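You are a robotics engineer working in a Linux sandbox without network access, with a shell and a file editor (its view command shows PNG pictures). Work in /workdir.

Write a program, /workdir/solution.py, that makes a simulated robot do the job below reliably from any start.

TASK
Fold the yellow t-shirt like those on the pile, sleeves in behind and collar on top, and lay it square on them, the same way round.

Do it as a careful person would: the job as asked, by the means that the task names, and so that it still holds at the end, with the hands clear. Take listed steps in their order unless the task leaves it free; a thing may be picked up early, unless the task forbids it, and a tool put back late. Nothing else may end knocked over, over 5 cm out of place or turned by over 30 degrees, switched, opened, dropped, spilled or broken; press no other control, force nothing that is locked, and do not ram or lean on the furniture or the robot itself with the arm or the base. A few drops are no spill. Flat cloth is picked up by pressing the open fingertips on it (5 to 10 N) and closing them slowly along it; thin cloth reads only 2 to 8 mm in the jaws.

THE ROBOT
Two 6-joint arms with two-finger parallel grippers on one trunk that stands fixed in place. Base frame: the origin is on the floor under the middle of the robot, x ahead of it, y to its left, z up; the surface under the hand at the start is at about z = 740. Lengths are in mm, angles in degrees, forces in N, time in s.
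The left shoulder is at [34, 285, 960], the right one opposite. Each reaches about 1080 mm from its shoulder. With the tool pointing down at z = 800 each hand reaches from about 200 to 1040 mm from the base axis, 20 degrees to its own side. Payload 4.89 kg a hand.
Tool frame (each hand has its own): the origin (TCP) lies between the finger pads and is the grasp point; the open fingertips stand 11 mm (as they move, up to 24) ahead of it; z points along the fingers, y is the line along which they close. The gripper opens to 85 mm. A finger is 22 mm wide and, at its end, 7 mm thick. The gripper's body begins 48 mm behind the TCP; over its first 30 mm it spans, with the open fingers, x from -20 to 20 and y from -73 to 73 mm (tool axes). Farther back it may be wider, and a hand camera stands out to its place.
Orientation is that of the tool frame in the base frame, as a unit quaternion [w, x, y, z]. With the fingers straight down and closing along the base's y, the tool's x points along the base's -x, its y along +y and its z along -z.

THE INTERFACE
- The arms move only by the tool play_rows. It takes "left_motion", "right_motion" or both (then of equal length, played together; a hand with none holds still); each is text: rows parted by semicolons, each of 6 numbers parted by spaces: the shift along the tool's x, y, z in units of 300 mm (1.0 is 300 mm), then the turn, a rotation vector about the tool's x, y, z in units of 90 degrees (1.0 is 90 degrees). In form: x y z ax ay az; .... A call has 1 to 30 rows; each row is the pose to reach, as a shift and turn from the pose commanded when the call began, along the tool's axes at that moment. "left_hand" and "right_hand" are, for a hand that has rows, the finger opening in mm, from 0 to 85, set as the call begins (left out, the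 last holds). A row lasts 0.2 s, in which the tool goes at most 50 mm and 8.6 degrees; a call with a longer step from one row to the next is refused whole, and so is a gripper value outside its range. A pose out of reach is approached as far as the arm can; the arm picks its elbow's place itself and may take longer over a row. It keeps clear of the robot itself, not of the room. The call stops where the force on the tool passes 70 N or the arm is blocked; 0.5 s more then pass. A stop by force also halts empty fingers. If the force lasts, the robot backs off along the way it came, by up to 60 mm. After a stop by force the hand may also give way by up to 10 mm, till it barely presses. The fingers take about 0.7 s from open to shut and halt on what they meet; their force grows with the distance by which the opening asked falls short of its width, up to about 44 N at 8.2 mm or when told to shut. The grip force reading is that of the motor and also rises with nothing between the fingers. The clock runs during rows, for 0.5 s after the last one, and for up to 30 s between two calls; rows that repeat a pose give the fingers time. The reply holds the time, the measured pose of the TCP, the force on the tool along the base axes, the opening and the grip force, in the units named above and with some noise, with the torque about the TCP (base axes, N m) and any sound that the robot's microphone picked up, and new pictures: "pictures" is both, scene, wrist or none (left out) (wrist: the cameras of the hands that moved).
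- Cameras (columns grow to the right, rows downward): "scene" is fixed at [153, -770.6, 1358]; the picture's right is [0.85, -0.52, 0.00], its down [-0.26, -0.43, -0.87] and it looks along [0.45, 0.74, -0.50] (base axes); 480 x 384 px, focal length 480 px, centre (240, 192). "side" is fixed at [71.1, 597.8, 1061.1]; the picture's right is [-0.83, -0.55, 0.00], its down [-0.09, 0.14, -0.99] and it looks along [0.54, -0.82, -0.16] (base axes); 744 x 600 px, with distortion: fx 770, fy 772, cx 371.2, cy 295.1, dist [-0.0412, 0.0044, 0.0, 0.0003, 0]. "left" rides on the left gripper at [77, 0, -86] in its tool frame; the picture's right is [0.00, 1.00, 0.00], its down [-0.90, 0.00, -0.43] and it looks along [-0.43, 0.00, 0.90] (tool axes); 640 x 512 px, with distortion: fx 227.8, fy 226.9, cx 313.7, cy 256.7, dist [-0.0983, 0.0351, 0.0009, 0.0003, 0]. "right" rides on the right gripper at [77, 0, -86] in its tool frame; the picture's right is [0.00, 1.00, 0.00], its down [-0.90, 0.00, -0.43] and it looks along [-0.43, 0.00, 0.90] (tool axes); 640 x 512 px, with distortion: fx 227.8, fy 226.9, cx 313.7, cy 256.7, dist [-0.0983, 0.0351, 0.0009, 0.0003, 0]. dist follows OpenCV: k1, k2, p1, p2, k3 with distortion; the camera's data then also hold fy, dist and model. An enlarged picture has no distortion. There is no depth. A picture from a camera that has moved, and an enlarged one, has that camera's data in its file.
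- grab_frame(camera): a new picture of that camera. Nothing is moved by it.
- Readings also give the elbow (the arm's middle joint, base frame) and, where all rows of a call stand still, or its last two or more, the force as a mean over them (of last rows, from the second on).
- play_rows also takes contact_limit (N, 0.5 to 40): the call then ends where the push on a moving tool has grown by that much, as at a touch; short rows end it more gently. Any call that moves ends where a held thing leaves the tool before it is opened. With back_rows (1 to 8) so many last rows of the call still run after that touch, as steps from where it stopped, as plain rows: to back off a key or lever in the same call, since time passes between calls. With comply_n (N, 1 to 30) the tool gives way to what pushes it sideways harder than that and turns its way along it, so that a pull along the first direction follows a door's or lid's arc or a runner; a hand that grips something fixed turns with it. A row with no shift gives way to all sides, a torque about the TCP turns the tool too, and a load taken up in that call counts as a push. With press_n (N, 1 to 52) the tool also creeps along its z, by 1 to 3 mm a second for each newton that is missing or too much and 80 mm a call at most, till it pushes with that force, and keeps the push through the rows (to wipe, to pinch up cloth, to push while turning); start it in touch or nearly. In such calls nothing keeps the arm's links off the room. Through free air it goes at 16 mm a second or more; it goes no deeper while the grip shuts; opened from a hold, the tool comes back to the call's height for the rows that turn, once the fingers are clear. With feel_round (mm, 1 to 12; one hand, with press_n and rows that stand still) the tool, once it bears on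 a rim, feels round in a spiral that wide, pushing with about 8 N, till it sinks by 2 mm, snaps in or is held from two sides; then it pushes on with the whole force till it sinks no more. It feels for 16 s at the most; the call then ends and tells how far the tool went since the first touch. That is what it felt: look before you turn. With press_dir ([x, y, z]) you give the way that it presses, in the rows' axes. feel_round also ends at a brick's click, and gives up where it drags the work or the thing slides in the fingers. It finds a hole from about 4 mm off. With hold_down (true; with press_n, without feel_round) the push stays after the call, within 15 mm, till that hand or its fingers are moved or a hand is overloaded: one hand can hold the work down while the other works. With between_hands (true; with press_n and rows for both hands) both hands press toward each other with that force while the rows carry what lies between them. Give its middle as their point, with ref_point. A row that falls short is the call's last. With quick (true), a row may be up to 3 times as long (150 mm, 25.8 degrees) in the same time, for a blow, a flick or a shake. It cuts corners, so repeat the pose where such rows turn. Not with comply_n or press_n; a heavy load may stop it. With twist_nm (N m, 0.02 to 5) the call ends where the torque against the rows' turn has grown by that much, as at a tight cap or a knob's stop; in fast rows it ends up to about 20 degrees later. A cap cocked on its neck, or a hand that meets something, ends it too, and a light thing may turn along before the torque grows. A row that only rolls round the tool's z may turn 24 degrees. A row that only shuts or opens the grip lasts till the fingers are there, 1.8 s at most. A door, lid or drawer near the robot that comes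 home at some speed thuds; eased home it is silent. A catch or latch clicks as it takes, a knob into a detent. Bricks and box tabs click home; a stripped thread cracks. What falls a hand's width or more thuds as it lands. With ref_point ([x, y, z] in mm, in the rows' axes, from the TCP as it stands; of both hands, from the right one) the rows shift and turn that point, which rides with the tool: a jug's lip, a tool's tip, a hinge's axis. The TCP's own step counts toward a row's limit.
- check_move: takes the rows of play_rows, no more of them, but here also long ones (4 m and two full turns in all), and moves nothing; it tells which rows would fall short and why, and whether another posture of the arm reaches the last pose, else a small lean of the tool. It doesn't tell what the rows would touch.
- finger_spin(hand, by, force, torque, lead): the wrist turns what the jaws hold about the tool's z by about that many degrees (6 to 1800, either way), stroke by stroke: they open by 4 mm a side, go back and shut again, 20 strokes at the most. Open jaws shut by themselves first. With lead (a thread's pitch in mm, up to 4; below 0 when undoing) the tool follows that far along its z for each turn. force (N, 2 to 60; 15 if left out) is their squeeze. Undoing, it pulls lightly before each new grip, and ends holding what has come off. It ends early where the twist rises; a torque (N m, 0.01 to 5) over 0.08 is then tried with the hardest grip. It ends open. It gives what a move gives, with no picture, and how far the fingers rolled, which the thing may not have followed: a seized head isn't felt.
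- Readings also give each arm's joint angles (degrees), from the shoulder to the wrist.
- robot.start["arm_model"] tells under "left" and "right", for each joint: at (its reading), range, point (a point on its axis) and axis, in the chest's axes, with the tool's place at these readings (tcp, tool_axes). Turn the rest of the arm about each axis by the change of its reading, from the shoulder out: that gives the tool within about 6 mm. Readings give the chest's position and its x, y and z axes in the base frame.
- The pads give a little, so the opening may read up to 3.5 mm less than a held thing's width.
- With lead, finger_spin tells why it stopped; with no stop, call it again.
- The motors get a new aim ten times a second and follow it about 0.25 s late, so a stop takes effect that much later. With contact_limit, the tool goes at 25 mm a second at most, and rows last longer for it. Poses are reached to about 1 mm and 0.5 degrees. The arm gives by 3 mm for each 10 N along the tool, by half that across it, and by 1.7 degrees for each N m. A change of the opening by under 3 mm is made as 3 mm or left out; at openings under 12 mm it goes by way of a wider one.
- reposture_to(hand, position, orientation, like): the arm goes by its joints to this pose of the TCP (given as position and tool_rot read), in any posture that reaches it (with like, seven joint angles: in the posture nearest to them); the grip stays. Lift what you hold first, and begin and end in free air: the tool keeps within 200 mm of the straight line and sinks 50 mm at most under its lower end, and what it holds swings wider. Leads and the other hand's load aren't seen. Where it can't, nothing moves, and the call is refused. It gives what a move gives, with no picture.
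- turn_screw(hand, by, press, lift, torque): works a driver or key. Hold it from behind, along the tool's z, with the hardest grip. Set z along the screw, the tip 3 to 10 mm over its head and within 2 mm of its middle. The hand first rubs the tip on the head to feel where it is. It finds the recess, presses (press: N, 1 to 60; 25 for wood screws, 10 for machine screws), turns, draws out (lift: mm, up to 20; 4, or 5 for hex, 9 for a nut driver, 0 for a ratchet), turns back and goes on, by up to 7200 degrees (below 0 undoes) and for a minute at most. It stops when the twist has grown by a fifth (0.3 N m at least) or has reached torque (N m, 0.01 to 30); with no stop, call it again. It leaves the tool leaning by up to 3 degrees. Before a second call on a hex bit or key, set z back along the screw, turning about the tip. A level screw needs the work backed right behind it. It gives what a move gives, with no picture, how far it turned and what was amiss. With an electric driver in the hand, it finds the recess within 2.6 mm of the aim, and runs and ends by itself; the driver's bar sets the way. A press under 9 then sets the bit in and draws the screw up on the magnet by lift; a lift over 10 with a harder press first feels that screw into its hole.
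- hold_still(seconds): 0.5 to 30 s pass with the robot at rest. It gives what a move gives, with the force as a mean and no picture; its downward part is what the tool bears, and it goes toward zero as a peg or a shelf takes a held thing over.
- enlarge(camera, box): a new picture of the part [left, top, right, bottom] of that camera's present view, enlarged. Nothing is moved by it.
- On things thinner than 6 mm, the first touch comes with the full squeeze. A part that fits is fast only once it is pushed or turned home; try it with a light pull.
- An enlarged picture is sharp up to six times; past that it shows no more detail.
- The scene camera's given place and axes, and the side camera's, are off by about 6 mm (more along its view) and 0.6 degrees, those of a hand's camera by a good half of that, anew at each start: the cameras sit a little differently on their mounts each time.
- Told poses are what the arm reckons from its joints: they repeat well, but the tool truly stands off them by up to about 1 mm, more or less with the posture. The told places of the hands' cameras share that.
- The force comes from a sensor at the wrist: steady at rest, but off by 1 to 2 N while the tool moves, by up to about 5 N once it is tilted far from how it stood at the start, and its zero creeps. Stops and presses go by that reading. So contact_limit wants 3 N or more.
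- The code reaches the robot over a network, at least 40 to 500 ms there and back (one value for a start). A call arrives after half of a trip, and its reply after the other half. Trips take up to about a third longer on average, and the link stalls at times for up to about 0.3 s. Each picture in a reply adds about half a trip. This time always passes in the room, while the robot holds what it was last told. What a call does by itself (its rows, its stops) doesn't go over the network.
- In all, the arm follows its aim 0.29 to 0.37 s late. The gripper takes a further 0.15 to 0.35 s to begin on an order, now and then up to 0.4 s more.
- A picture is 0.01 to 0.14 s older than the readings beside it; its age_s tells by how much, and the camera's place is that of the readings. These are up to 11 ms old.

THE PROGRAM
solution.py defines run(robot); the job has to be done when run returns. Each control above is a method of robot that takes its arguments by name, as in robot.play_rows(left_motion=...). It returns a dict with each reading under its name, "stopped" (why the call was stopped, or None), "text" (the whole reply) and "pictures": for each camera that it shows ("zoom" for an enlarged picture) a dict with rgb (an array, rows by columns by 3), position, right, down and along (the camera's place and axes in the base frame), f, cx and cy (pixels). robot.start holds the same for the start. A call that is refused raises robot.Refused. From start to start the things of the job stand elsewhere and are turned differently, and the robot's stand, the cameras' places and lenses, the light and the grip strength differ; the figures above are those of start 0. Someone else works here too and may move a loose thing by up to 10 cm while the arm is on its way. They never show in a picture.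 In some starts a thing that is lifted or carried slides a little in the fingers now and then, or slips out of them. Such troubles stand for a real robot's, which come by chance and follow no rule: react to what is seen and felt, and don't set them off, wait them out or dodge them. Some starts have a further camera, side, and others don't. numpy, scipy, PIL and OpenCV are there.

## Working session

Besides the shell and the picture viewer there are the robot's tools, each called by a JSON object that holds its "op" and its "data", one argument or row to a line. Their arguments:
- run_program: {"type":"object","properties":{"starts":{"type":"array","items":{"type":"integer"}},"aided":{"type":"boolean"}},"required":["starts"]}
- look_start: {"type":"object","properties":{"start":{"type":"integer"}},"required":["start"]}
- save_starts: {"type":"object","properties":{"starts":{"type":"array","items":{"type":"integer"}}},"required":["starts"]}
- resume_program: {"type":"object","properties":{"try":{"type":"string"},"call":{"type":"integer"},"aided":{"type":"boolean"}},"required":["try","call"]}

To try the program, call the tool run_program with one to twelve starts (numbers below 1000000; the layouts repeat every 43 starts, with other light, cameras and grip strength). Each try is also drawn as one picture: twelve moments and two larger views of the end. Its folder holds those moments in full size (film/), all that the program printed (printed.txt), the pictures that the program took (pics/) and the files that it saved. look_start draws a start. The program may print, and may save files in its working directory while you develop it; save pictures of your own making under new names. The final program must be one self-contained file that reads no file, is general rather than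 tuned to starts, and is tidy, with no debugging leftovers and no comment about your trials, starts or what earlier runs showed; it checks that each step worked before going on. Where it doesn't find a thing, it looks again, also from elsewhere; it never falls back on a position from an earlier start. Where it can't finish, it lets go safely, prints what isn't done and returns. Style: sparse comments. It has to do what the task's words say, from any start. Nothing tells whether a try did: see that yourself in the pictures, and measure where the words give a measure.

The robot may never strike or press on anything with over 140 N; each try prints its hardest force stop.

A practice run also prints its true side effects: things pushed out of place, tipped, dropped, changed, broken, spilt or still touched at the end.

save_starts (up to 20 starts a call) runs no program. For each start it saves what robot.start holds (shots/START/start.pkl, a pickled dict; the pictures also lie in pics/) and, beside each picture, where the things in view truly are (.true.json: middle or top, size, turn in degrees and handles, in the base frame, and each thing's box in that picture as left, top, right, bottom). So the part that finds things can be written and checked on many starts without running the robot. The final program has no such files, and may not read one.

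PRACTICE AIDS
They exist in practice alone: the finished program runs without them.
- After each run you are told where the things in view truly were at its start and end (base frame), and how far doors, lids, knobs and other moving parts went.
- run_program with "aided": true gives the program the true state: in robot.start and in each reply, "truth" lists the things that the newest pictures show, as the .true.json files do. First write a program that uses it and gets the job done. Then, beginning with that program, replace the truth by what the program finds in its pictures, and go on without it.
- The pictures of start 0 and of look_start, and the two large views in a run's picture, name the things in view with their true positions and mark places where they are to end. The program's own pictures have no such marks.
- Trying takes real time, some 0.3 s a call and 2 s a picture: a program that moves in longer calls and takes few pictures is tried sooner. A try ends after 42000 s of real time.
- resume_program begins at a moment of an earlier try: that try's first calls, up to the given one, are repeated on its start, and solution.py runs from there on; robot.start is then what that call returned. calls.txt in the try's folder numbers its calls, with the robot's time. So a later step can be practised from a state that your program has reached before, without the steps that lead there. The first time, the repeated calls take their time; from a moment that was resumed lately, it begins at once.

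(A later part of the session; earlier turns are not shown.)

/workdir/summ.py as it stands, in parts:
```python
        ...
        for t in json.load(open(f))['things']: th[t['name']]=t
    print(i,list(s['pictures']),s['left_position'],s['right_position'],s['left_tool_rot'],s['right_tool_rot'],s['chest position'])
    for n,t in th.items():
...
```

View /tmp/m_scene.png

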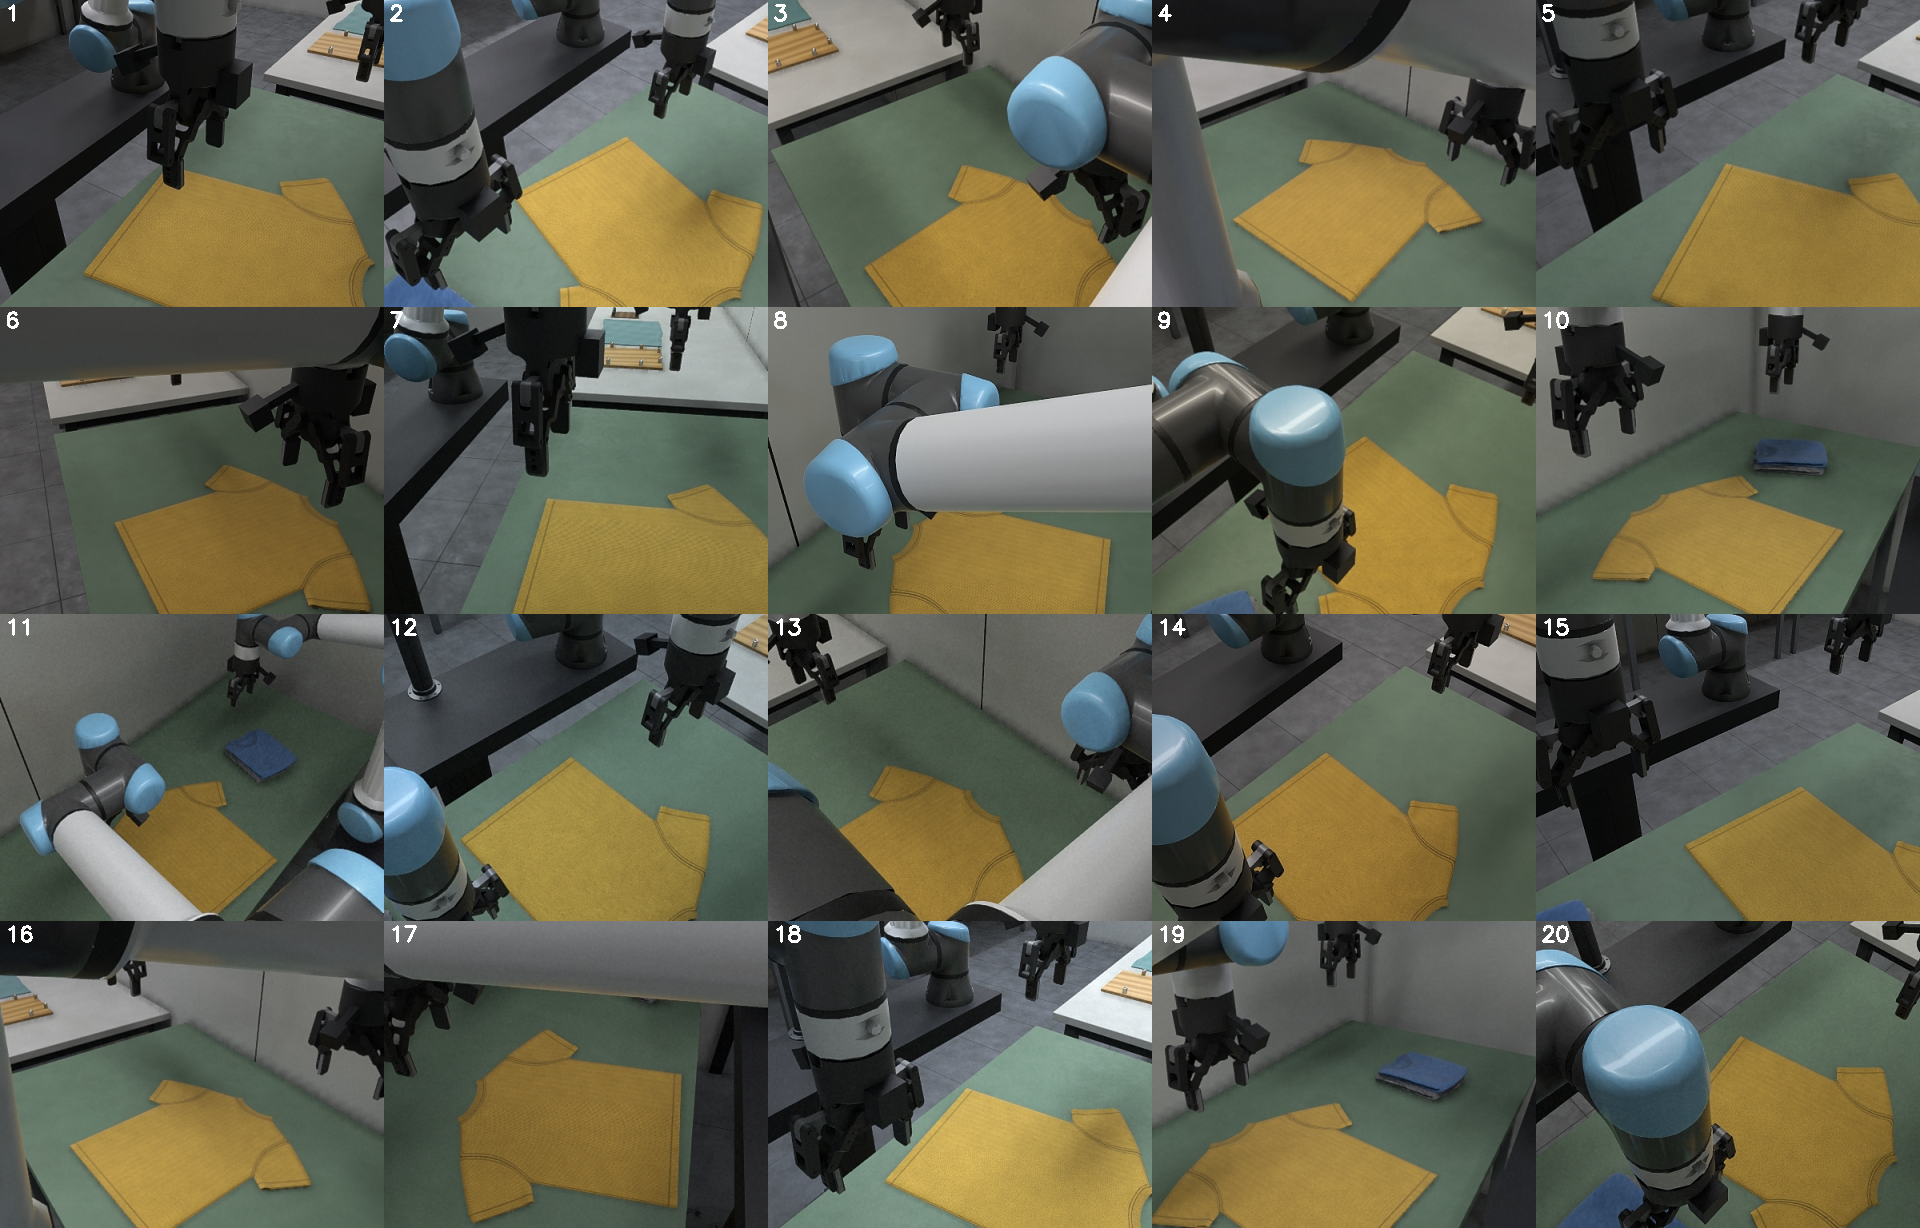

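View /tmp/m_right.png

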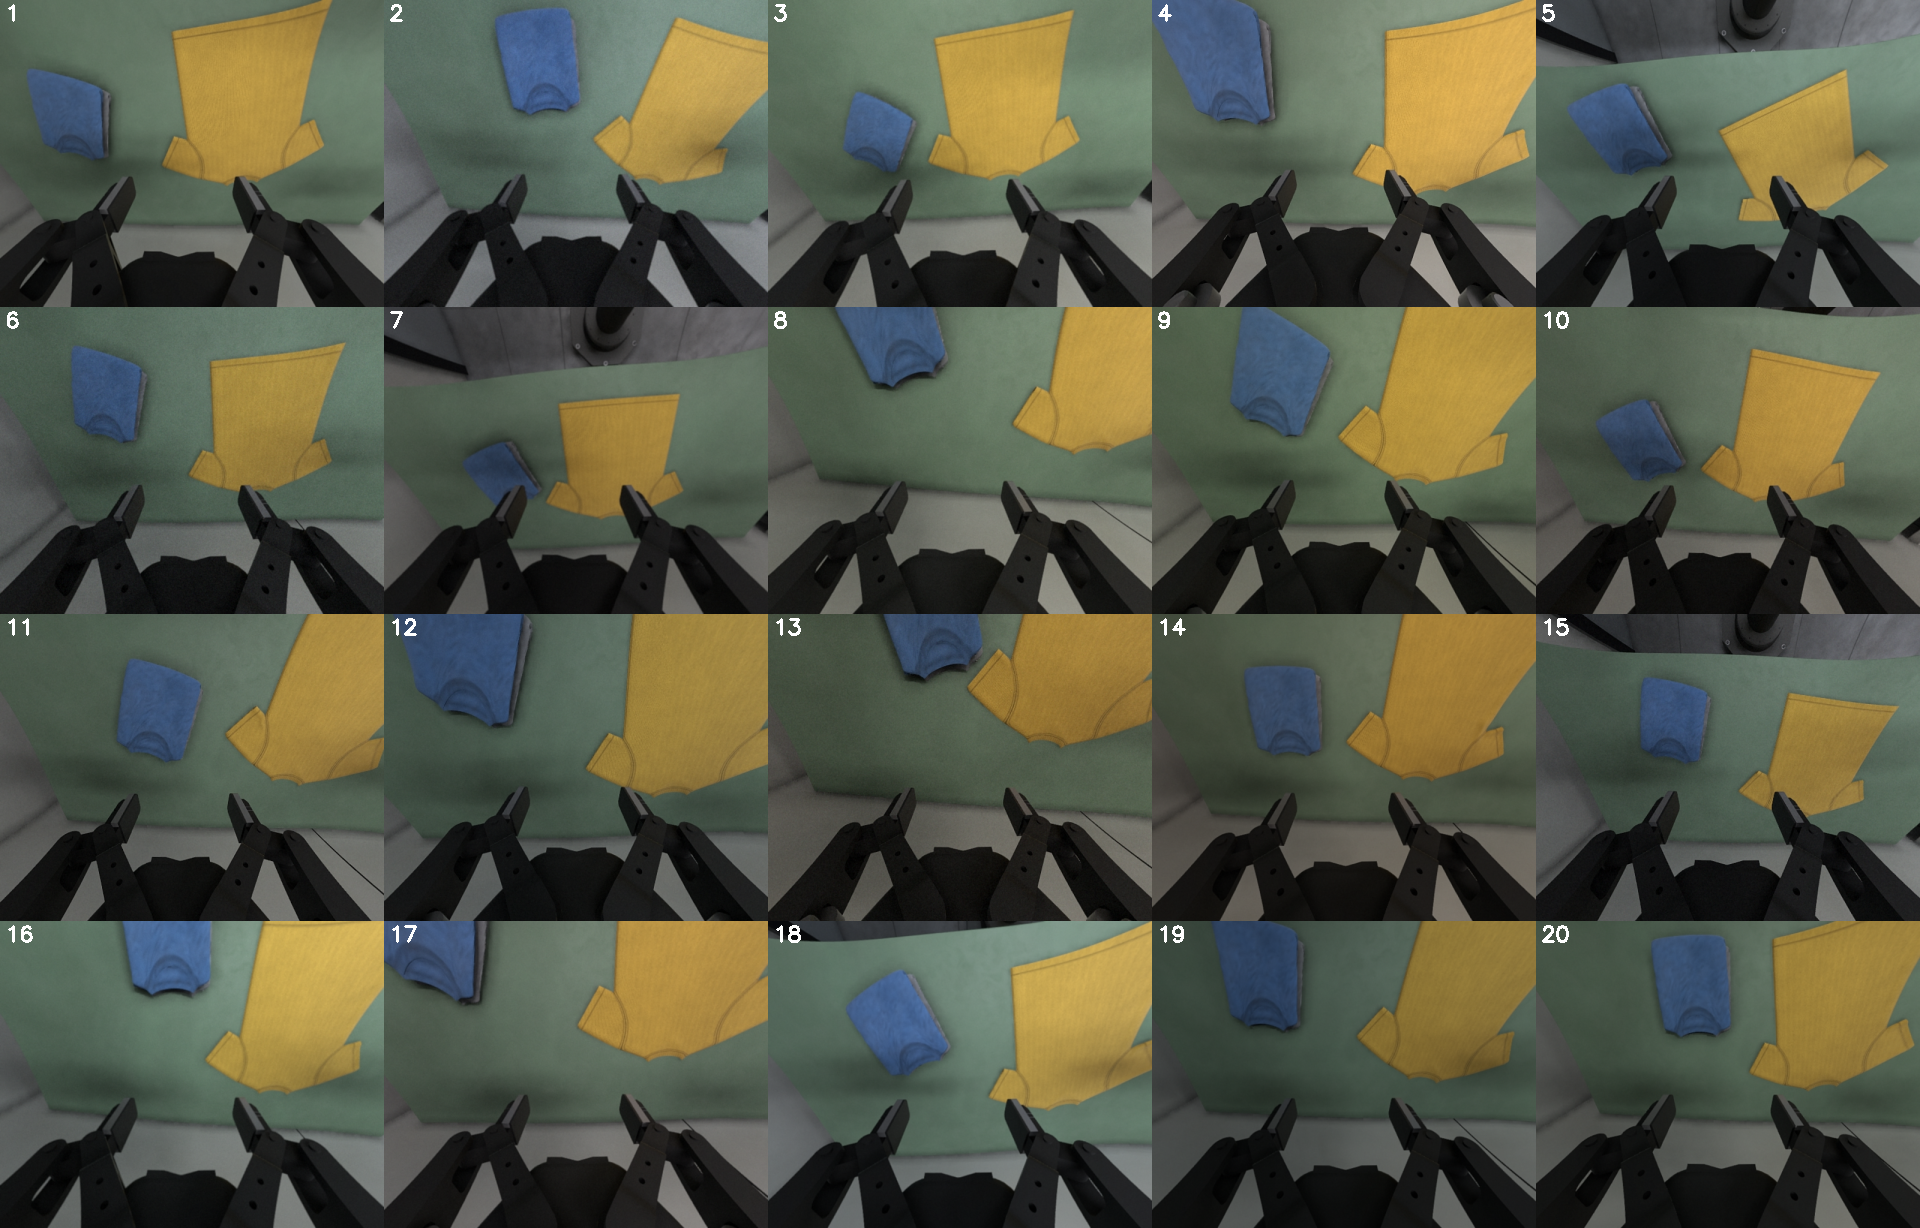

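```bash
cd /workdir && cat > vis.py <<'E'
import numpy as np, cv2, json
def project(cam, P):
    d = np.asarray(P, float) - np.asarray(cam['position'], float)
    z = d @ np.asarray(cam['along'])
    zz = np.maximum(z, 1e-3)
    x = d @ np.asarray(cam['right']) / zz
    y = d @ np.asarray(cam['down']) / zz
    r2 = x*x + y*y
    ok = (z > 1) & (r2 < 4.5)
    if cam.get('dist') is not None:
        k1, k2, p1, p2, k3 = cam['dist']
        g = 1 + r2*(k1 + r2*(k2 + r2*k3))
        x, y = x*g + 2*p1*x*y + p2*(r2 + 2*x*x), y*g + p1*(r2 + 2*y*y) + 2*p2*x*y
    u = np.where(ok, cam['cx'] + cam['f']*x, -1e4)
    v = np.where(ok, cam['cy'] + cam.get('fy', cam['f'])*y, -1e4)
    return u, v
def ortho(cam, z, x0=100, x1=1100, y0=-900, y1=600, res=1.0):
    xs = np.arange(x1, x0, -res); ys = np.arange(y1, y0, -res)
    X, Y = np.meshgrid(xs, ys, indexing='ij')
    u, v = project(cam, np.stack([X, Y, np.full_like(X, z)], -1))
    return cv2.remap(cam['rgb'], u.astype(np.float32), v.astype(np.float32), cv2.INTER_LINEAR)
def load(png):
    c = json.load(open(png[:-4] + '.json')); c['rgb'] = cv2.imread(png)[:, :, ::-1].copy(); return c
def grid(im, x1, y1, res, step=100):
    im = im.copy()
    for x in range(int(x1//step*step), int(x1 - im.shape[0]*res), -step):
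        r = int((x1 - x)/res); cv2.line(im, (0, r), (im.shape[1], r), (255, 255, 255), 1); cv2.putText(im, str(x), (2, r-2), 0, .4, (255, 255, 255))
    for y in range(int(y1//step*step), int(y1 - im.shape[1]*res), -step):
        c = int((y1 - y)/res); cv2.line(im, (c, 0), (c, im.shape[0]), (255, 255, 255), 1); cv2.putText(im, str(y), (c+2, 12), 0, .4, (255, 255, 255))
    return im
E
python3 -c "
import pickle,cv2,numpy as np
from vis import *
ims=[]
for i in (3,7,15,5):
    s=pickle.load(open(f'shots/{i}/start.pkl','rb'))
    ims.append(grid(ortho(s['pictures']['right'],742,0,1200,-1000,800,2),1200,800,2))
cv2.imwrite('/tmp/o.png',np.vstack([np.hstack(ims[:2]),np.hstack(ims[2:])])[:,:,::-1])
"
```

```text
(no output)
```

View /tmp/o.png

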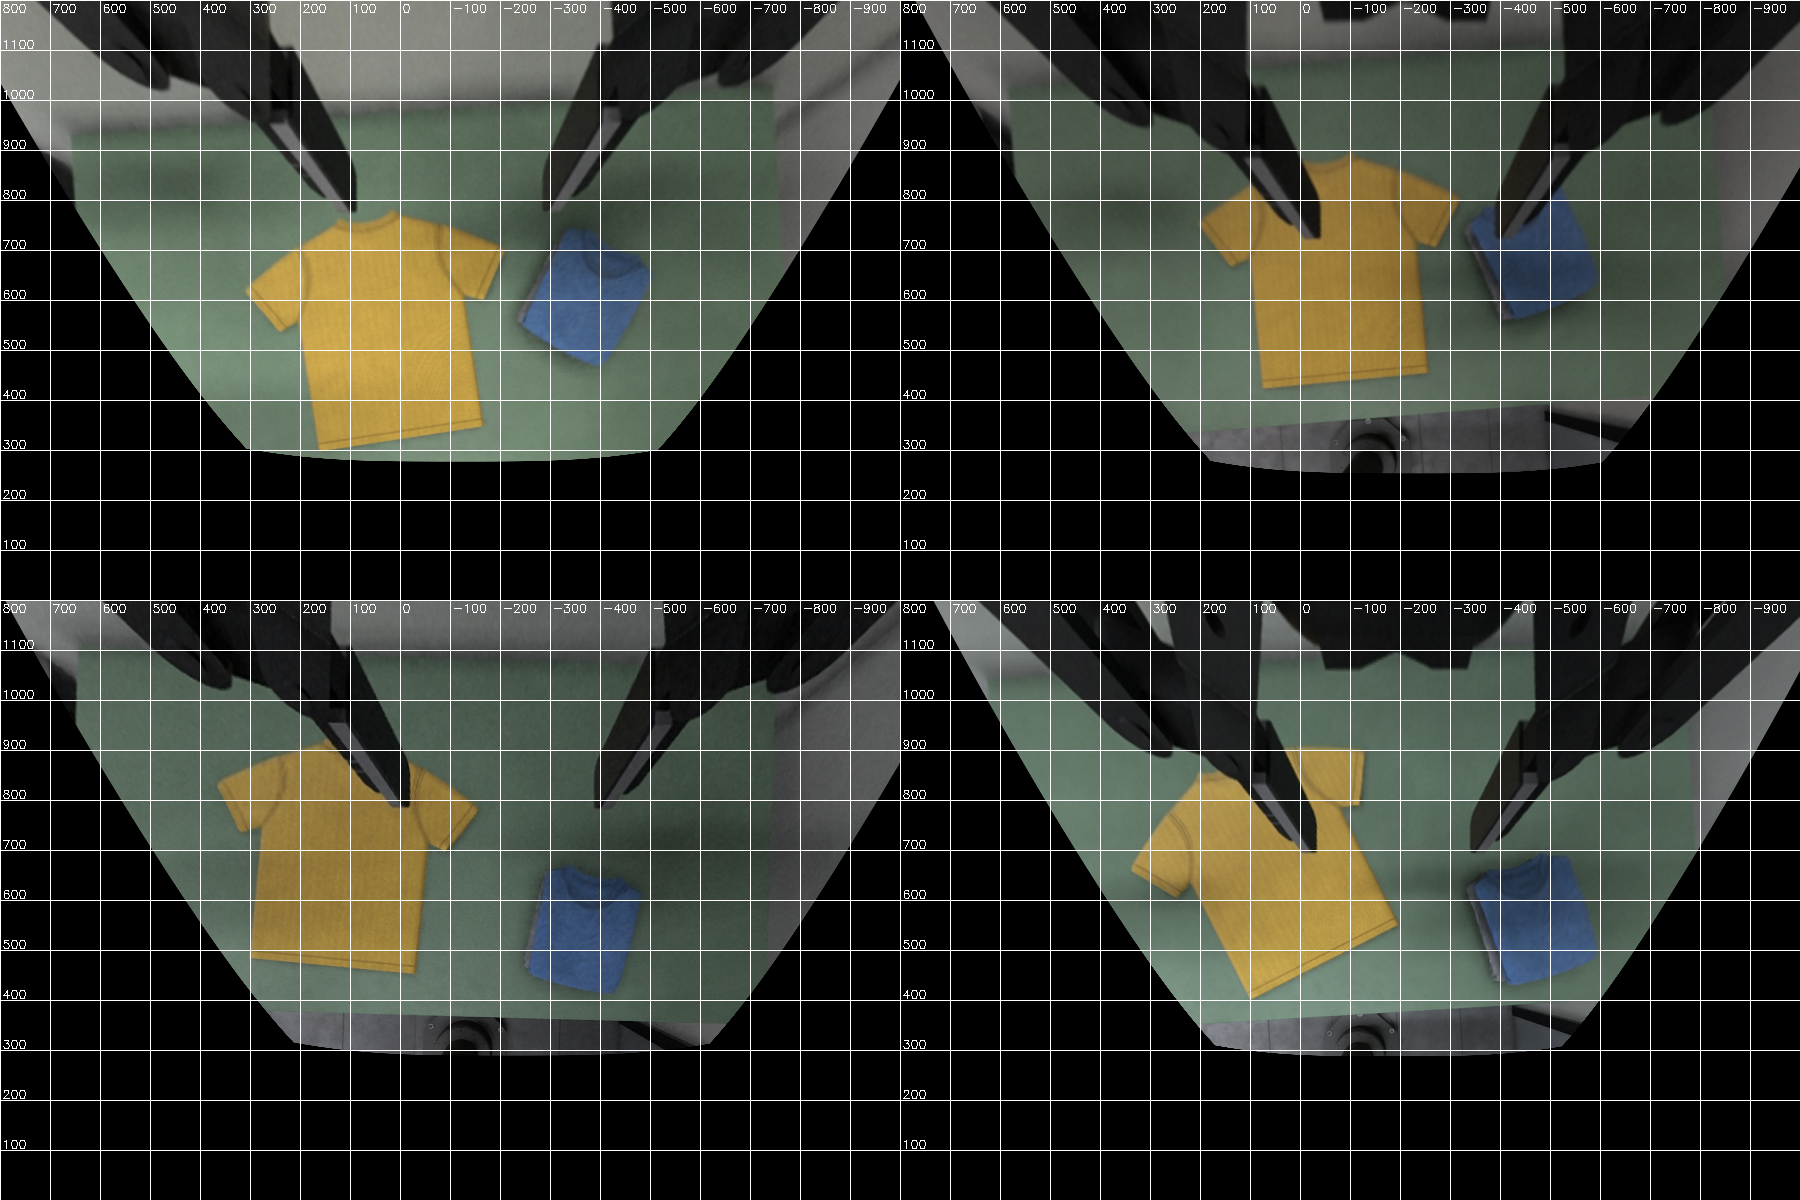

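```bash
mkdir -p /workdir/dev && cd /workdir/dev && cat > lib.py <<'E'
import numpy as np
import cv2
from scipy.spatial.transform import Rotation as Rot

HANDS = ('left', 'right')
DOWN = np.diag([-1.0, 1.0, -1.0])
UP = np.array([0.0, 0.0, 1.0])


def unit(v):
    v = np.asarray(v, float)
    return v / np.linalg.norm(v)


def turn(axis, deg):
    return Rot.from_rotvec(unit(axis) * np.radians(deg)).as_matrix()


def pointing_down(yaw):
    return turn(UP, yaw) @ DOWN


def heading(v):
    return float(np.degrees(np.arctan2(v[1], v[0])))


def at(xy, z):
    return np.array([xy[0], xy[1], z], float)


class Arms:
    def __init__(self, robot):
        self.robot = robot
        self.last = robot.start

    def pose(self, hand):
        w, x, y, z = self.last[hand + '_tool_rot']
        return np.array(self.last[hand + '_position'], float), Rot.from_quat([x, y, z, w]).as_matrix()

    def log(self, tag):
        r = self.last
        print(tag, 't=%.1f' % r['clock'], r['stopped'], *['| %s p=%s F=%s open=%s g=%s' % (h[0], r[h + '_position'], r[h + '_contact_force'], r[h + '_opening'], r[h + '_grasp_force']) for h in HANDS])

    def rows(self, hand, poses):
        p0, r0 = self.pose(hand)
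        out = []
        for p, r in poses:
            shift = r0.T @ (p - p0) / 300
            spin = Rot.from_matrix(r0.T @ r).as_rotvec() / (np.pi / 2)
            out.append(' '.join('%.5f' % v for v in (*shift, *spin)))
        return '; '.join(out)

    def play(self, tracks, grip=None, **options):
        args = {h + '_motion': self.rows(h, poses) for h, poses in tracks.items()}
        args.update({h + '_hand': float(g) for h, g in (grip or {}).items()})
        self.last = self.robot.play_rows(**args, **options)
        return self.last

    def sample(self, paths, step, spin):
        hands = list(paths)
        knots = {h: [self.pose(h)] + list(paths[h]) for h in hands}
        n = len(knots[hands[0]])
        cost = [0.0]
        for i in range(1, n):
            c = 1e-6
            for h in hands:
                (p, r), (q, s) = knots[h][i - 1], knots[h][i]
                c = max(c, np.linalg.norm(q - p) / step, np.degrees(Rot.from_matrix(r.T @ s).magnitude()) / spin)
            cost.append(cost[-1] + c)
        count = max(1, int(np.ceil(cost[-1])))
        tracks = {h: [] for h in hands}
        for t in np.linspace(0, cost[-1], count + 1)[1:]:
            i = int(np.clip(np.searchsorted(cost, t), 1, n - 1))
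            f = (t - cost[i - 1]) / (cost[i] - cost[i - 1])
            for h in hands:
                (p, r), (q, s) = knots[h][i - 1], knots[h][i]
                tracks[h].append((p + f * (q - p), r @ Rot.from_rotvec(f * Rot.from_matrix(r.T @ s).as_rotvec()).as_matrix()))
        return tracks, count

    def follow(self, paths, step=40.0, spin=7.5, grip=None, pictures=None, **options):
        tracks, count = self.sample(paths, step, spin)
        for k in range(0, count, 30):
            extra = dict(options)
            if pictures and k + 30 >= count:
                extra['pictures'] = pictures
            self.play({h: t[k:k + 30] for h, t in tracks.items()}, grip if k == 0 else None, **extra)
            if self.last['stopped']:
                break
        return self.last

    def stay(self, hands, rows=1, grip=None, **options):
        args = {h + '_motion': '; '.join(['0 0 0 0 0 0'] * rows) for h in hands}
        args.update({h + '_hand': float(g) for h, g in (grip or {}).items()})
        self.last = self.robot.play_rows(**args, **options)
        return self.last
E
cat > e1.py <<'E'

import time
def run(robot):
    t0 = time.time()
    A = Arms(robot)
    th = {t['name']: t for t in robot.start['truth']} if isinstance(robot.start['truth'], list) else robot.start['truth']
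    print(robot.start['truth'])
    sh = th['yellow t-shirt']; pl = th['folded blue t-shirt']
    c = np.array(sh['own_corners'])[:, :2]; neck = np.array(sh['neck'])[:2]
    hem = (c[0] + c[1]) / 2; u = unit(neck - hem); v = np.array([-u[1], u[0]]); yaw = heading(u)
    look = turn([0, 1, 0], 25) @ DOWN
    mid = hem + 230 * u
    A.follow({'left': [(at(mid + [0, 0], 1080), look)], 'right': [(at(np.array(pl['centre'][:2]) + [20, -30], 930), look)]}, pictures='wrist'); A.log('look')
    print('real', time.time() - t0)
    robot.enlarge(camera='right', box=[200, 100, 440, 300])
    # touch the hem corner with the left hand
    P = hem + 30 * u + 150 * v
    R = pointing_down(yaw)
    A.follow({'left': [(at(P, 790), R)]}, grip={'left': 40}); A.log('above')
    A.follow({'left': [(at(P, 745), R)]}, step=5, contact_limit=4); A.log('touch')
    print(A.last['text'])
    A.stay(['left'], 5, press_n=7, pictures='wrist'); A.log('press')
    print('real', time.time() - t0)
    A.stay(['left'], 8, grip={'left': 0}, press_n=7, pictures='wrist'); A.log('shut')
    print(A.last['text'])
    p, _ = A.pose('left')
    A.follow({'left': [(p + [0, 0, 50], R)]}, step=10, pictures='both'); A.log('lift')
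    print(A.last.get('truth'))
    print('real', time.time() - t0)
    robot.grab_frame(camera='side')
E
cat lib.py e1.py > ../solution.py
```

```text
(no output)
```

{"op": "run_program", "data": {
  "starts": [1],
  "aided": true
}}

```text
start 1: the program ran to its end; ended at 15 s after 8 calls; force stops 0; side effects: child tee is still touched; picture: runs/003_start1/film.png
truly, at the start (base frame, mm): yellow t-shirt middle [561.0, 61.0, 742.0], its own corners (two of the hem, then the upper outer ends) [[353.0, -134.0, 742.0], [309.0, 196.0, 742.0], [642.0, 326.0, 743.0], [707.0, -174.0, 743.0]], the middle of its top edge [762.0, 88.0, 742.0], 100% lying open; folded blue t-shirt middle [548.0, -412.0, 771.0], turned -105.0 degrees; folded grey t-shirt middle [557.0, -413.0, 750.0], turned -108.0 degrees
truly, at the end (base frame, mm): yellow t-shirt middle [547.0, 73.0, 746.0], its own corners (two of the hem, then the upper outer ends) [[329.0, -108.0, 742.0], [322.0, 191.0, 789.0], [635.0, 332.0, 742.0], [682.0, -168.0, 743.0]], the middle of its top edge [749.0, 91.0, 742.0], 100% lying open; folded blue t-shirt middle [548.0, -412.0, 771.0], turned -105.0 degrees; folded grey t-shirt middle [557.0, -413.0, 750.0], turned -108.0 degrees
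_wrist_torque: [0.04, -0.03, -0.1]
right_opening: 85.1
right_grasp_force: 0.0
right_joint angles: [-14.7, 20.7, 0.0, 94.4, 90.7, 96.2, -13.4]
right_elbow: [207.0, -450.9, 1357.0]
left joints allow a turn about the tool's z of: [200.0, -140.0]
chest position: [-0.0, -0.0, 960.1]
chest axes: [[1.0, 0.0, 0.0], [0.0, 1.0, 0.0], [0.0, 0.0, 1.0]]
stopped in row 7 (left hand): the force on the tool changed by as much as was asked; the commanded pose now lies on the row's line, as far along as the tool got
press t=9.6 None | l p=[341.6, 182.8, 764.0] F=[-0.4, -0.4, 8.8] open=40.3 g=1.5 | r p=[567.9, -441.9, 930.4] F=[-0.1, 0.1, 0.1] open=85.1 g=0.1
real 27.67418122291565
shut t=12.6 None | l p=[342.1, 182.6, 766.2] F=[1.1, -1.3, 7.9] open=3.2 g=31.7 | r p=[567.9, -441.9, 930.4] F=[-0.4, 0.1, 0.3] open=85.1 g=0.1
clock: 12.6
left_position: [342.1, 182.6, 766.2]
left_tool_rot: [0.0, -0.066, 0.998, -0.003]
left_contact_force: [1.1, -1.3, 7.9]
left_mean force: [0.41, -1.55, 7.98]
left_wrist_torque: [-0.04, -0.01, 0.0]
left_opening: 3.2
left_grasp_force: 31.7
left_joint angles: [18.6, 13.6, 0.0, 145.0, 158.7, 89.8, 26.2]
left_elbow: [153.0, 381.1, 1373.0]
right_position: [567.9, -441.9, 930.4]
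right_tool_rot: [-0.218, 0.0, 0.976, 0.0]
right_contact_force: [-0.4, 0.1, 0.3]
right_mean force: [-0.15, 0.04, 0.13]
right_wrist_torque: [0.02, -0.07, -0.08]
right_opening: 85.1
right_grasp_force: 0.1
right_joint angles: [-14.7, 20.7, 0.0, 94.4, 90.7, 96.2, -13.4]
right_elbow: [207.0, -450.9, 1357.0]
left joints allow a turn about the tool's z of: [200.0, -140.0]
chest position: [-0.1, -0.1, 960.1]
chest axes: [[1.0, 0.0, 0.0001], [0.0, 1.0, 0.0001], [-0.0001, -0.0001, 1.0]]
lift t=14.4 None | l p=[341.5, 182.7, 813.9] F=[-0.1, -0.1, -0.3] open=3.2 g=32.0 | r p=[568.0, -441.8, 930.4] F=[-0.1, 0.2, -0.1] open=85.1 g=0.0
[{'name': 'yellow t-shirt', 'centre': [547.0, 73.0, 746.0], 'corners': [[314.0, 185.0, 790.0], [329.0, -108.0, 742.0], [682.0, -168.0, 743.0], [635.0, 332.0, 742.0]], 'top_z': 806.0, 'own_corners': [[329.0, -108.0, 742.0], [322.0, 192.0, 789.0], [635.0, 332.0, 742.0], [682.0, -168.0, 743.0]], 'lies_open': 1.0, 'neck': [749.0, 91.0, 742.0]}, {'name': 'folded blue t-shirt', 'centre': [548.0, -412.0, 771.0], 'size': [189.0, 229.0, 21.0], 'yaw': -105.0, 'tilt': 0, 'foot_top_z': [761.0, 782.0]}, {'name': 'folded grey t-shirt', 'centre': [557.0, -413.0, 750.0], 'size': [189.0, 229.0, 21.0], 'yaw': -108.0, 'tilt': 0, 'foot_top_z': [738.0, 762.0]}]
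real 80.53233885765076
```

```bash
cd /workdir && cat runs/003_start1/printed.txt | cut -c1-300 | head -40; cat runs/003_start1/calls.txt | cut -c1-200; ls -R runs/003_start1 | head -60
```

```text
[{'name': 'yellow t-shirt', 'centre': [561.0, 61.0, 742.0], 'corners': [[309.0, 196.0, 742.0], [353.0, -134.0, 742.0], [707.0, -174.0, 743.0], [642.0, 326.0, 743.0]], 'top_z': 748.0, 'own_corners': [[353.0, -134.0, 742.0], [309.0, 196.0, 742.0], [642.0, 326.0, 743.0], [707.0, -174.0, 743.0]], 'lies_
look t=3.0 None | l p=[558.5, 61.5, 1079.9] F=[-0.2, 0.2, -0.1] open=85.1 g=0.1 | r p=[567.9, -442.0, 930.3] F=[0.1, 0.2, 0.2] open=85.1 g=0.0
real 3.0504283905029297
above t=5.9 None | l p=[341.1, 182.2, 789.4] F=[0.6, -0.3, 0.5] open=40.0 g=0.0 | r p=[568.1, -441.8, 930.3] F=[-0.1, -0.2, 0.0] open=85.1 g=0.1
touch t=7.9 stopped in row 7 (left hand): the force on the tool changed by as much as was asked; the commanded pose now lies on the row's line, as far along as the tool got | l p=[341.5, 182.8, 764.7] F=[0.1, 0.2, 2.2] open=40.0 g=0.2 | r p=[568.0, -441.8, 930.4] F=[-0.2, 0.0, 0.2] open=85.1 g=0.0
clock: 7.9
left_position: [341.5, 182.8, 764.7]
left_tool_rot: [0.0, -0.066, 0.998, -0.002]
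left_contact_force: [0.1, 0.2, 2.2]
left_wrist_torque: [-0.02, -0.02, -0.01]
left_opening: 40.0
left_grasp_force: 0.2
left_joint angles: [18.7, 13.9, 0.0, 145.2, 159.2, 89.8, 26.3]
left_elbow: [154.1, 381.1, 1372.9]
right_position: [568.0, -441.8, 930.4]
right_tool_rot: [-0.218, 0.0, 0.976, 0.0]
right_contact_force: [-0.2, 0.0, 0.2]
right_wrist_torque: [0.04, -0.03, -0.1]
right_opening: 85.1
right_grasp_force: 0.0
right_joint angles: [-14.7, 20.7, 0.0, 94.4, 90.7, 96.2, -13.4]
right_elbow: [207.0, -450.9, 1357.0]
left joints allow a turn about the tool's z of: [200.0, -140.0]
chest position: [-0.0, -0.0, 960.1]
chest axes: [[1.0, 0.0, 0.0], [0.0, 1.0, 0.0], [0.0, 0.0, 1.0]]
stopped in row 7 (left hand): the force on the tool changed by as much as was asked; the commanded pose now lies on the row's line, as far along as the tool got
press t=9.6 None | l p=[341.6, 182.8, 764.0] F=[-0.4, -0.4, 8.8] open=40.3 g=1.5 | r p=[567.9, -441.9, 930.4] F=[-0.1, 0.1, 0.1] open=85.1 g=0.1
real 27.67418122291565
shut t=12.6 None | l p=[342.1, 182.6, 766.2] F=[1.1, -1.3, 7.9] open=3.2 g=31.7 | r p=[567.9, -441.9, 930.4] F=[-0.4, 0.1, 0.3] open=85.1 g=0.1
clock: 12.6
left_position: [342.1, 182.6, 766.2]
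left_tool_rot: [0.0, -0.066, 0.998, -0.003]
left_contact_force: [1.1, -1.3, 7.9]
left_mean force: [0.41, -1.55, 7.98]
left_wrist_torque: [-0.04, -0.01, 0.0]
left_opening: 3.2
left_grasp_force: 31.7
left_joint angles: [18.6, 13.6, 0.0, 145.0, 158.7, 89.8, 26.2]
left_elbow: [153.0, 381.1, 1373.0]
right_position: [567.9, -441.9, 930.4]
1 3.0 s play_rows
2 3.1 s enlarge
3 5.9 s play_rows
4 7.9 s play_rows
5 9.6 s play_rows
6 12.6 s play_rows
7 14.4 s play_rows
8 14.5 s grab_frame
runs/003_start1:
calls.txt
film
film.png
pics
printed.txt
solution.py

runs/003_start1/film:
00_0s.png
01_0s.png
02_6s.png
03_6s.png
04_6s.png
05_13s.png
06_13s.png
07_14s.png
08_14s.png
09_14s.png
10_15s.png
11_15s.png

runs/003_start1/pics:
000_left.json
000_left.png
000_right.json
000_right.png
000_scene.json
000_scene.png
000_side.json
000_side.png
001_left.json
001_left.png
001_right.json
001_right.png
002_zoom.json
002_zoom.png
006_left.json
006_left.png
007_left.json
007_left.png
009_left.json
009_left.png
009_scene.json
009_scene.png
010_side.json
010_side.png
```

View /workdir/runs/003_start1/film.png

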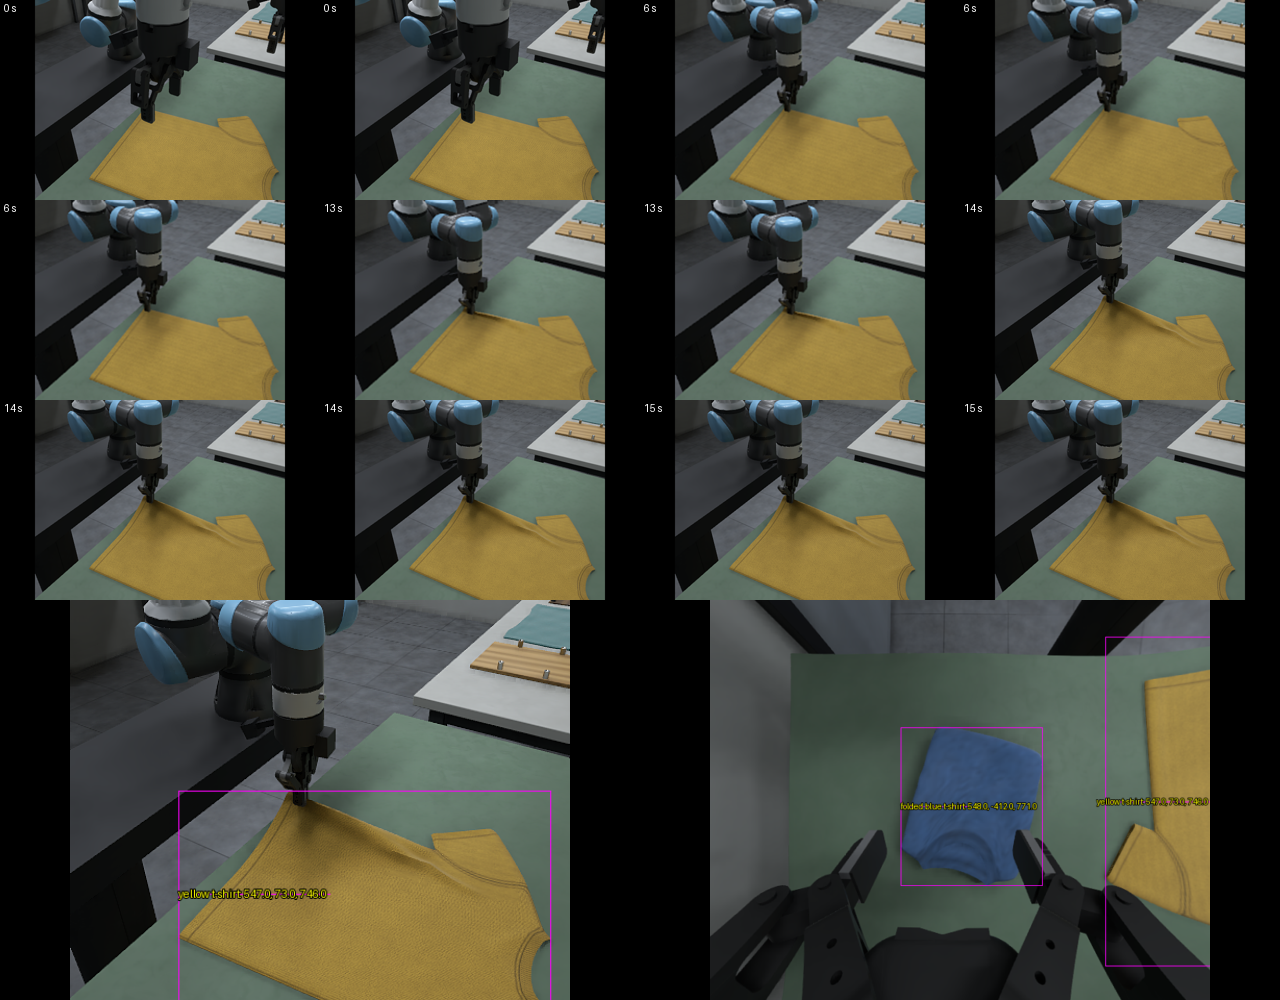

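```bash
cd /workdir && cat > sheet.py <<'E'
import sys,cv2,numpy as np,glob
def sheet(files,out,cols=3,w=640):
    ims=[]
    h=int(w*0.8)
    for f in files:
        im=cv2.imread(f); s=min(w/im.shape[1],h/im.shape[0])
        im=cv2.resize(im,None,fx=s,fy=s,interpolation=cv2.INTER_AREA if s<1 else cv2.INTER_CUBIC)
        b=np.zeros((h,w,3),np.uint8); b[:im.shape[0],:im.shape[1]]=im[:h,:w]
        cv2.putText(b,f.split('/')[-1][:-4],(5,18),0,0.55,(255,255,255),1); ims.append(b)
    while len(ims)%cols: ims.append(np.zeros_like(ims[0]))
    cv2.imwrite(out,np.vstack([np.hstack(ims[k:k+cols]) for k in range(0,len(ims),cols)]))
if __name__=='__main__':
    sheet(sys.argv[3:],'/tmp/s.png',int(sys.argv[1]),int(sys.argv[2]))
E
cd runs/003_start1/pics; python3 /workdir/sheet.py 3 640 001_left.png 002_zoom.png 006_left.png 007_left.png 009_left.png 010_side.png
```

```text
(no output)
```

View /tmp/s.png

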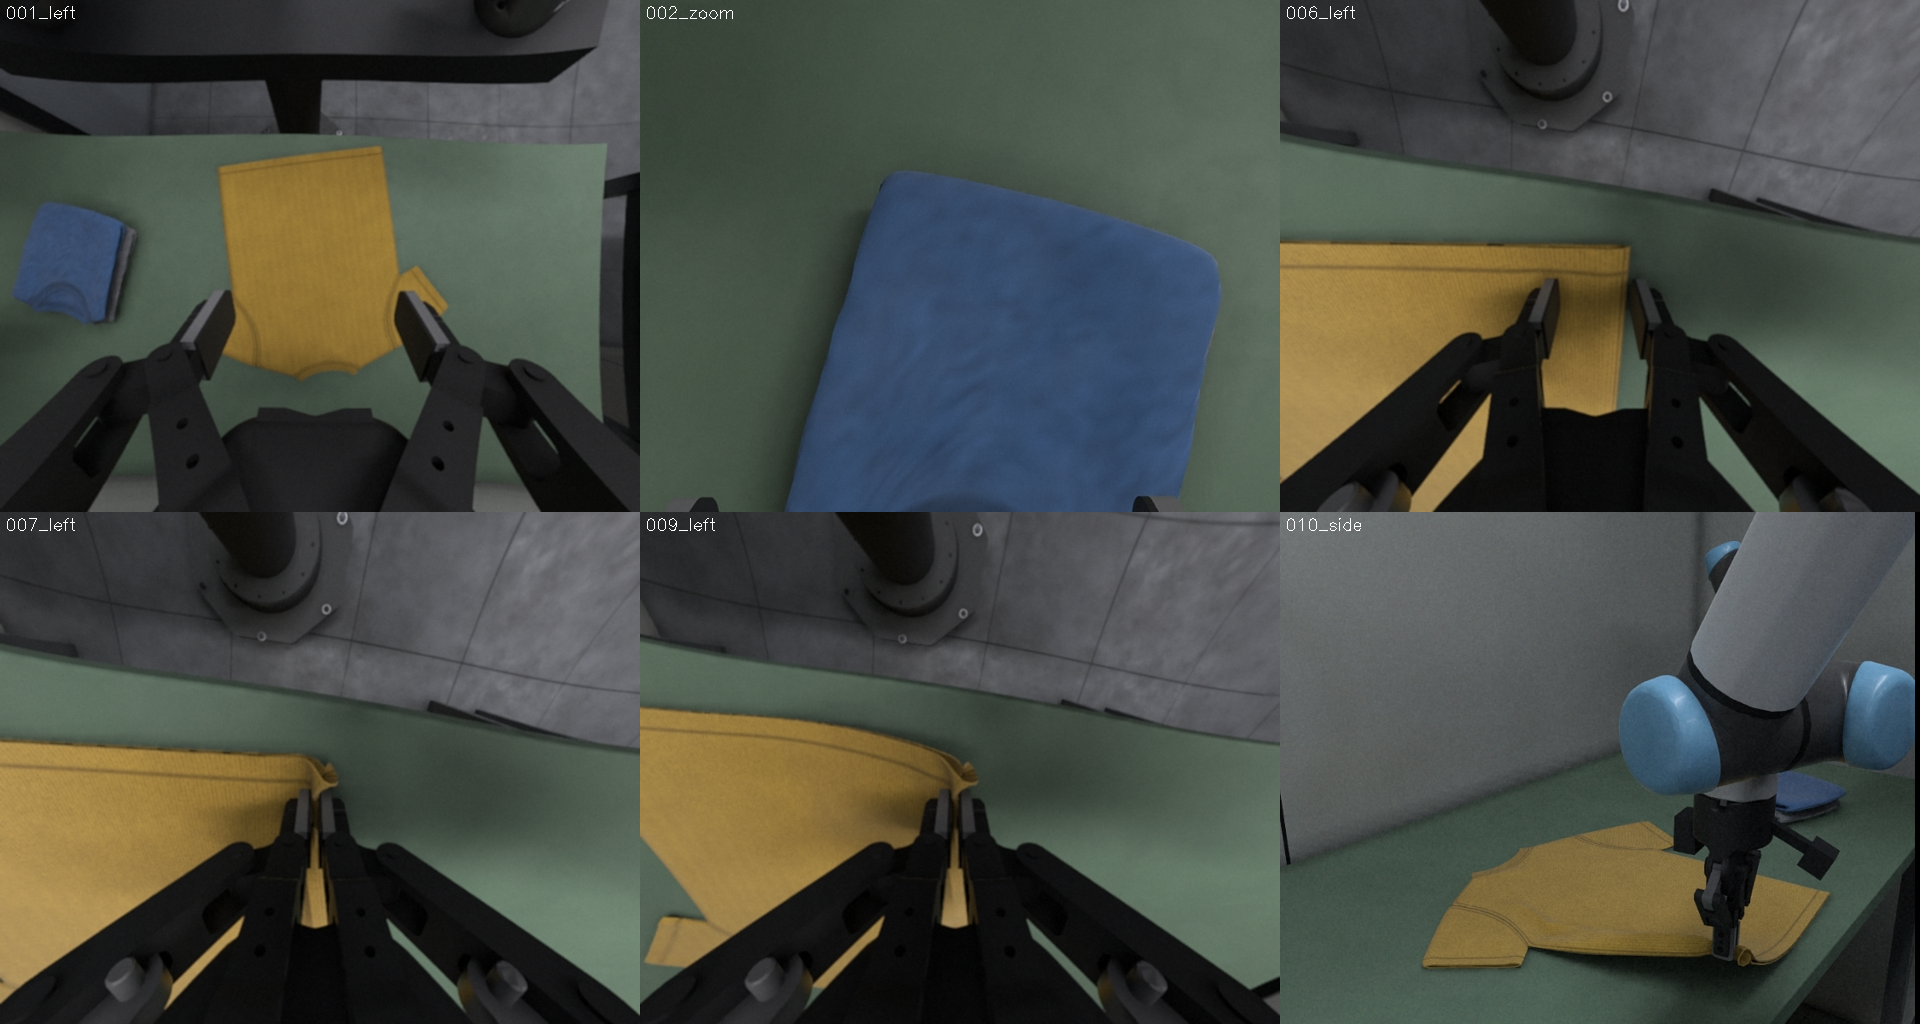

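```bash
cd /workdir && cat > /tmp/a.py <<'E'
import sys; sys.path.insert(0,'/workdir')
import pickle,json,cv2,numpy as np
from vis import *
ims=[]
for i in (3,1):
    s=pickle.load(open(f'shots/{i}/start.pkl','rb'))
    t=json.load(open(f'shots/{i}/pics/000_right.true.json'))['things'][0]
    c=np.array(t['own_corners'])[:,:2];hem=(c[0]+c[1])/2;nk=np.array(t['neck'][:2]);u=(nk-hem)/np.linalg.norm(nk-hem);v=np.array([-u[1],u[0]])
    print([(round((p-hem)@u),round((p-hem)@v)) for p in c])
    U,V=np.meshgrid(np.arange(500,-50,-.7),np.arange(300,-300,-.7),indexing='ij')
    P=np.dstack([hem[0]+U*u[0]+V*v[0],hem[1]+U*u[1]+V*v[1],np.full_like(U,743)])
    cam=s['pictures']['right'] if i==3 else load('runs/003_start1/pics/001_left.png')
    a,b=project(cam,P)
    ims.append(grid(cv2.remap(cam['rgb'],a.astype('f4'),b.astype('f4'),cv2.INTER_CUBIC),500,300,.7,50))
cv2.imwrite('/tmp/o.png',np.hstack(ims)[:,:,::-1])
E
python3 /tmp/a.py
```

```text
[(0, -166), (0, 166), (346, 252), (346, -253)]
[(0, -166), (0, 166), (347, 252), (346, -253)]
```

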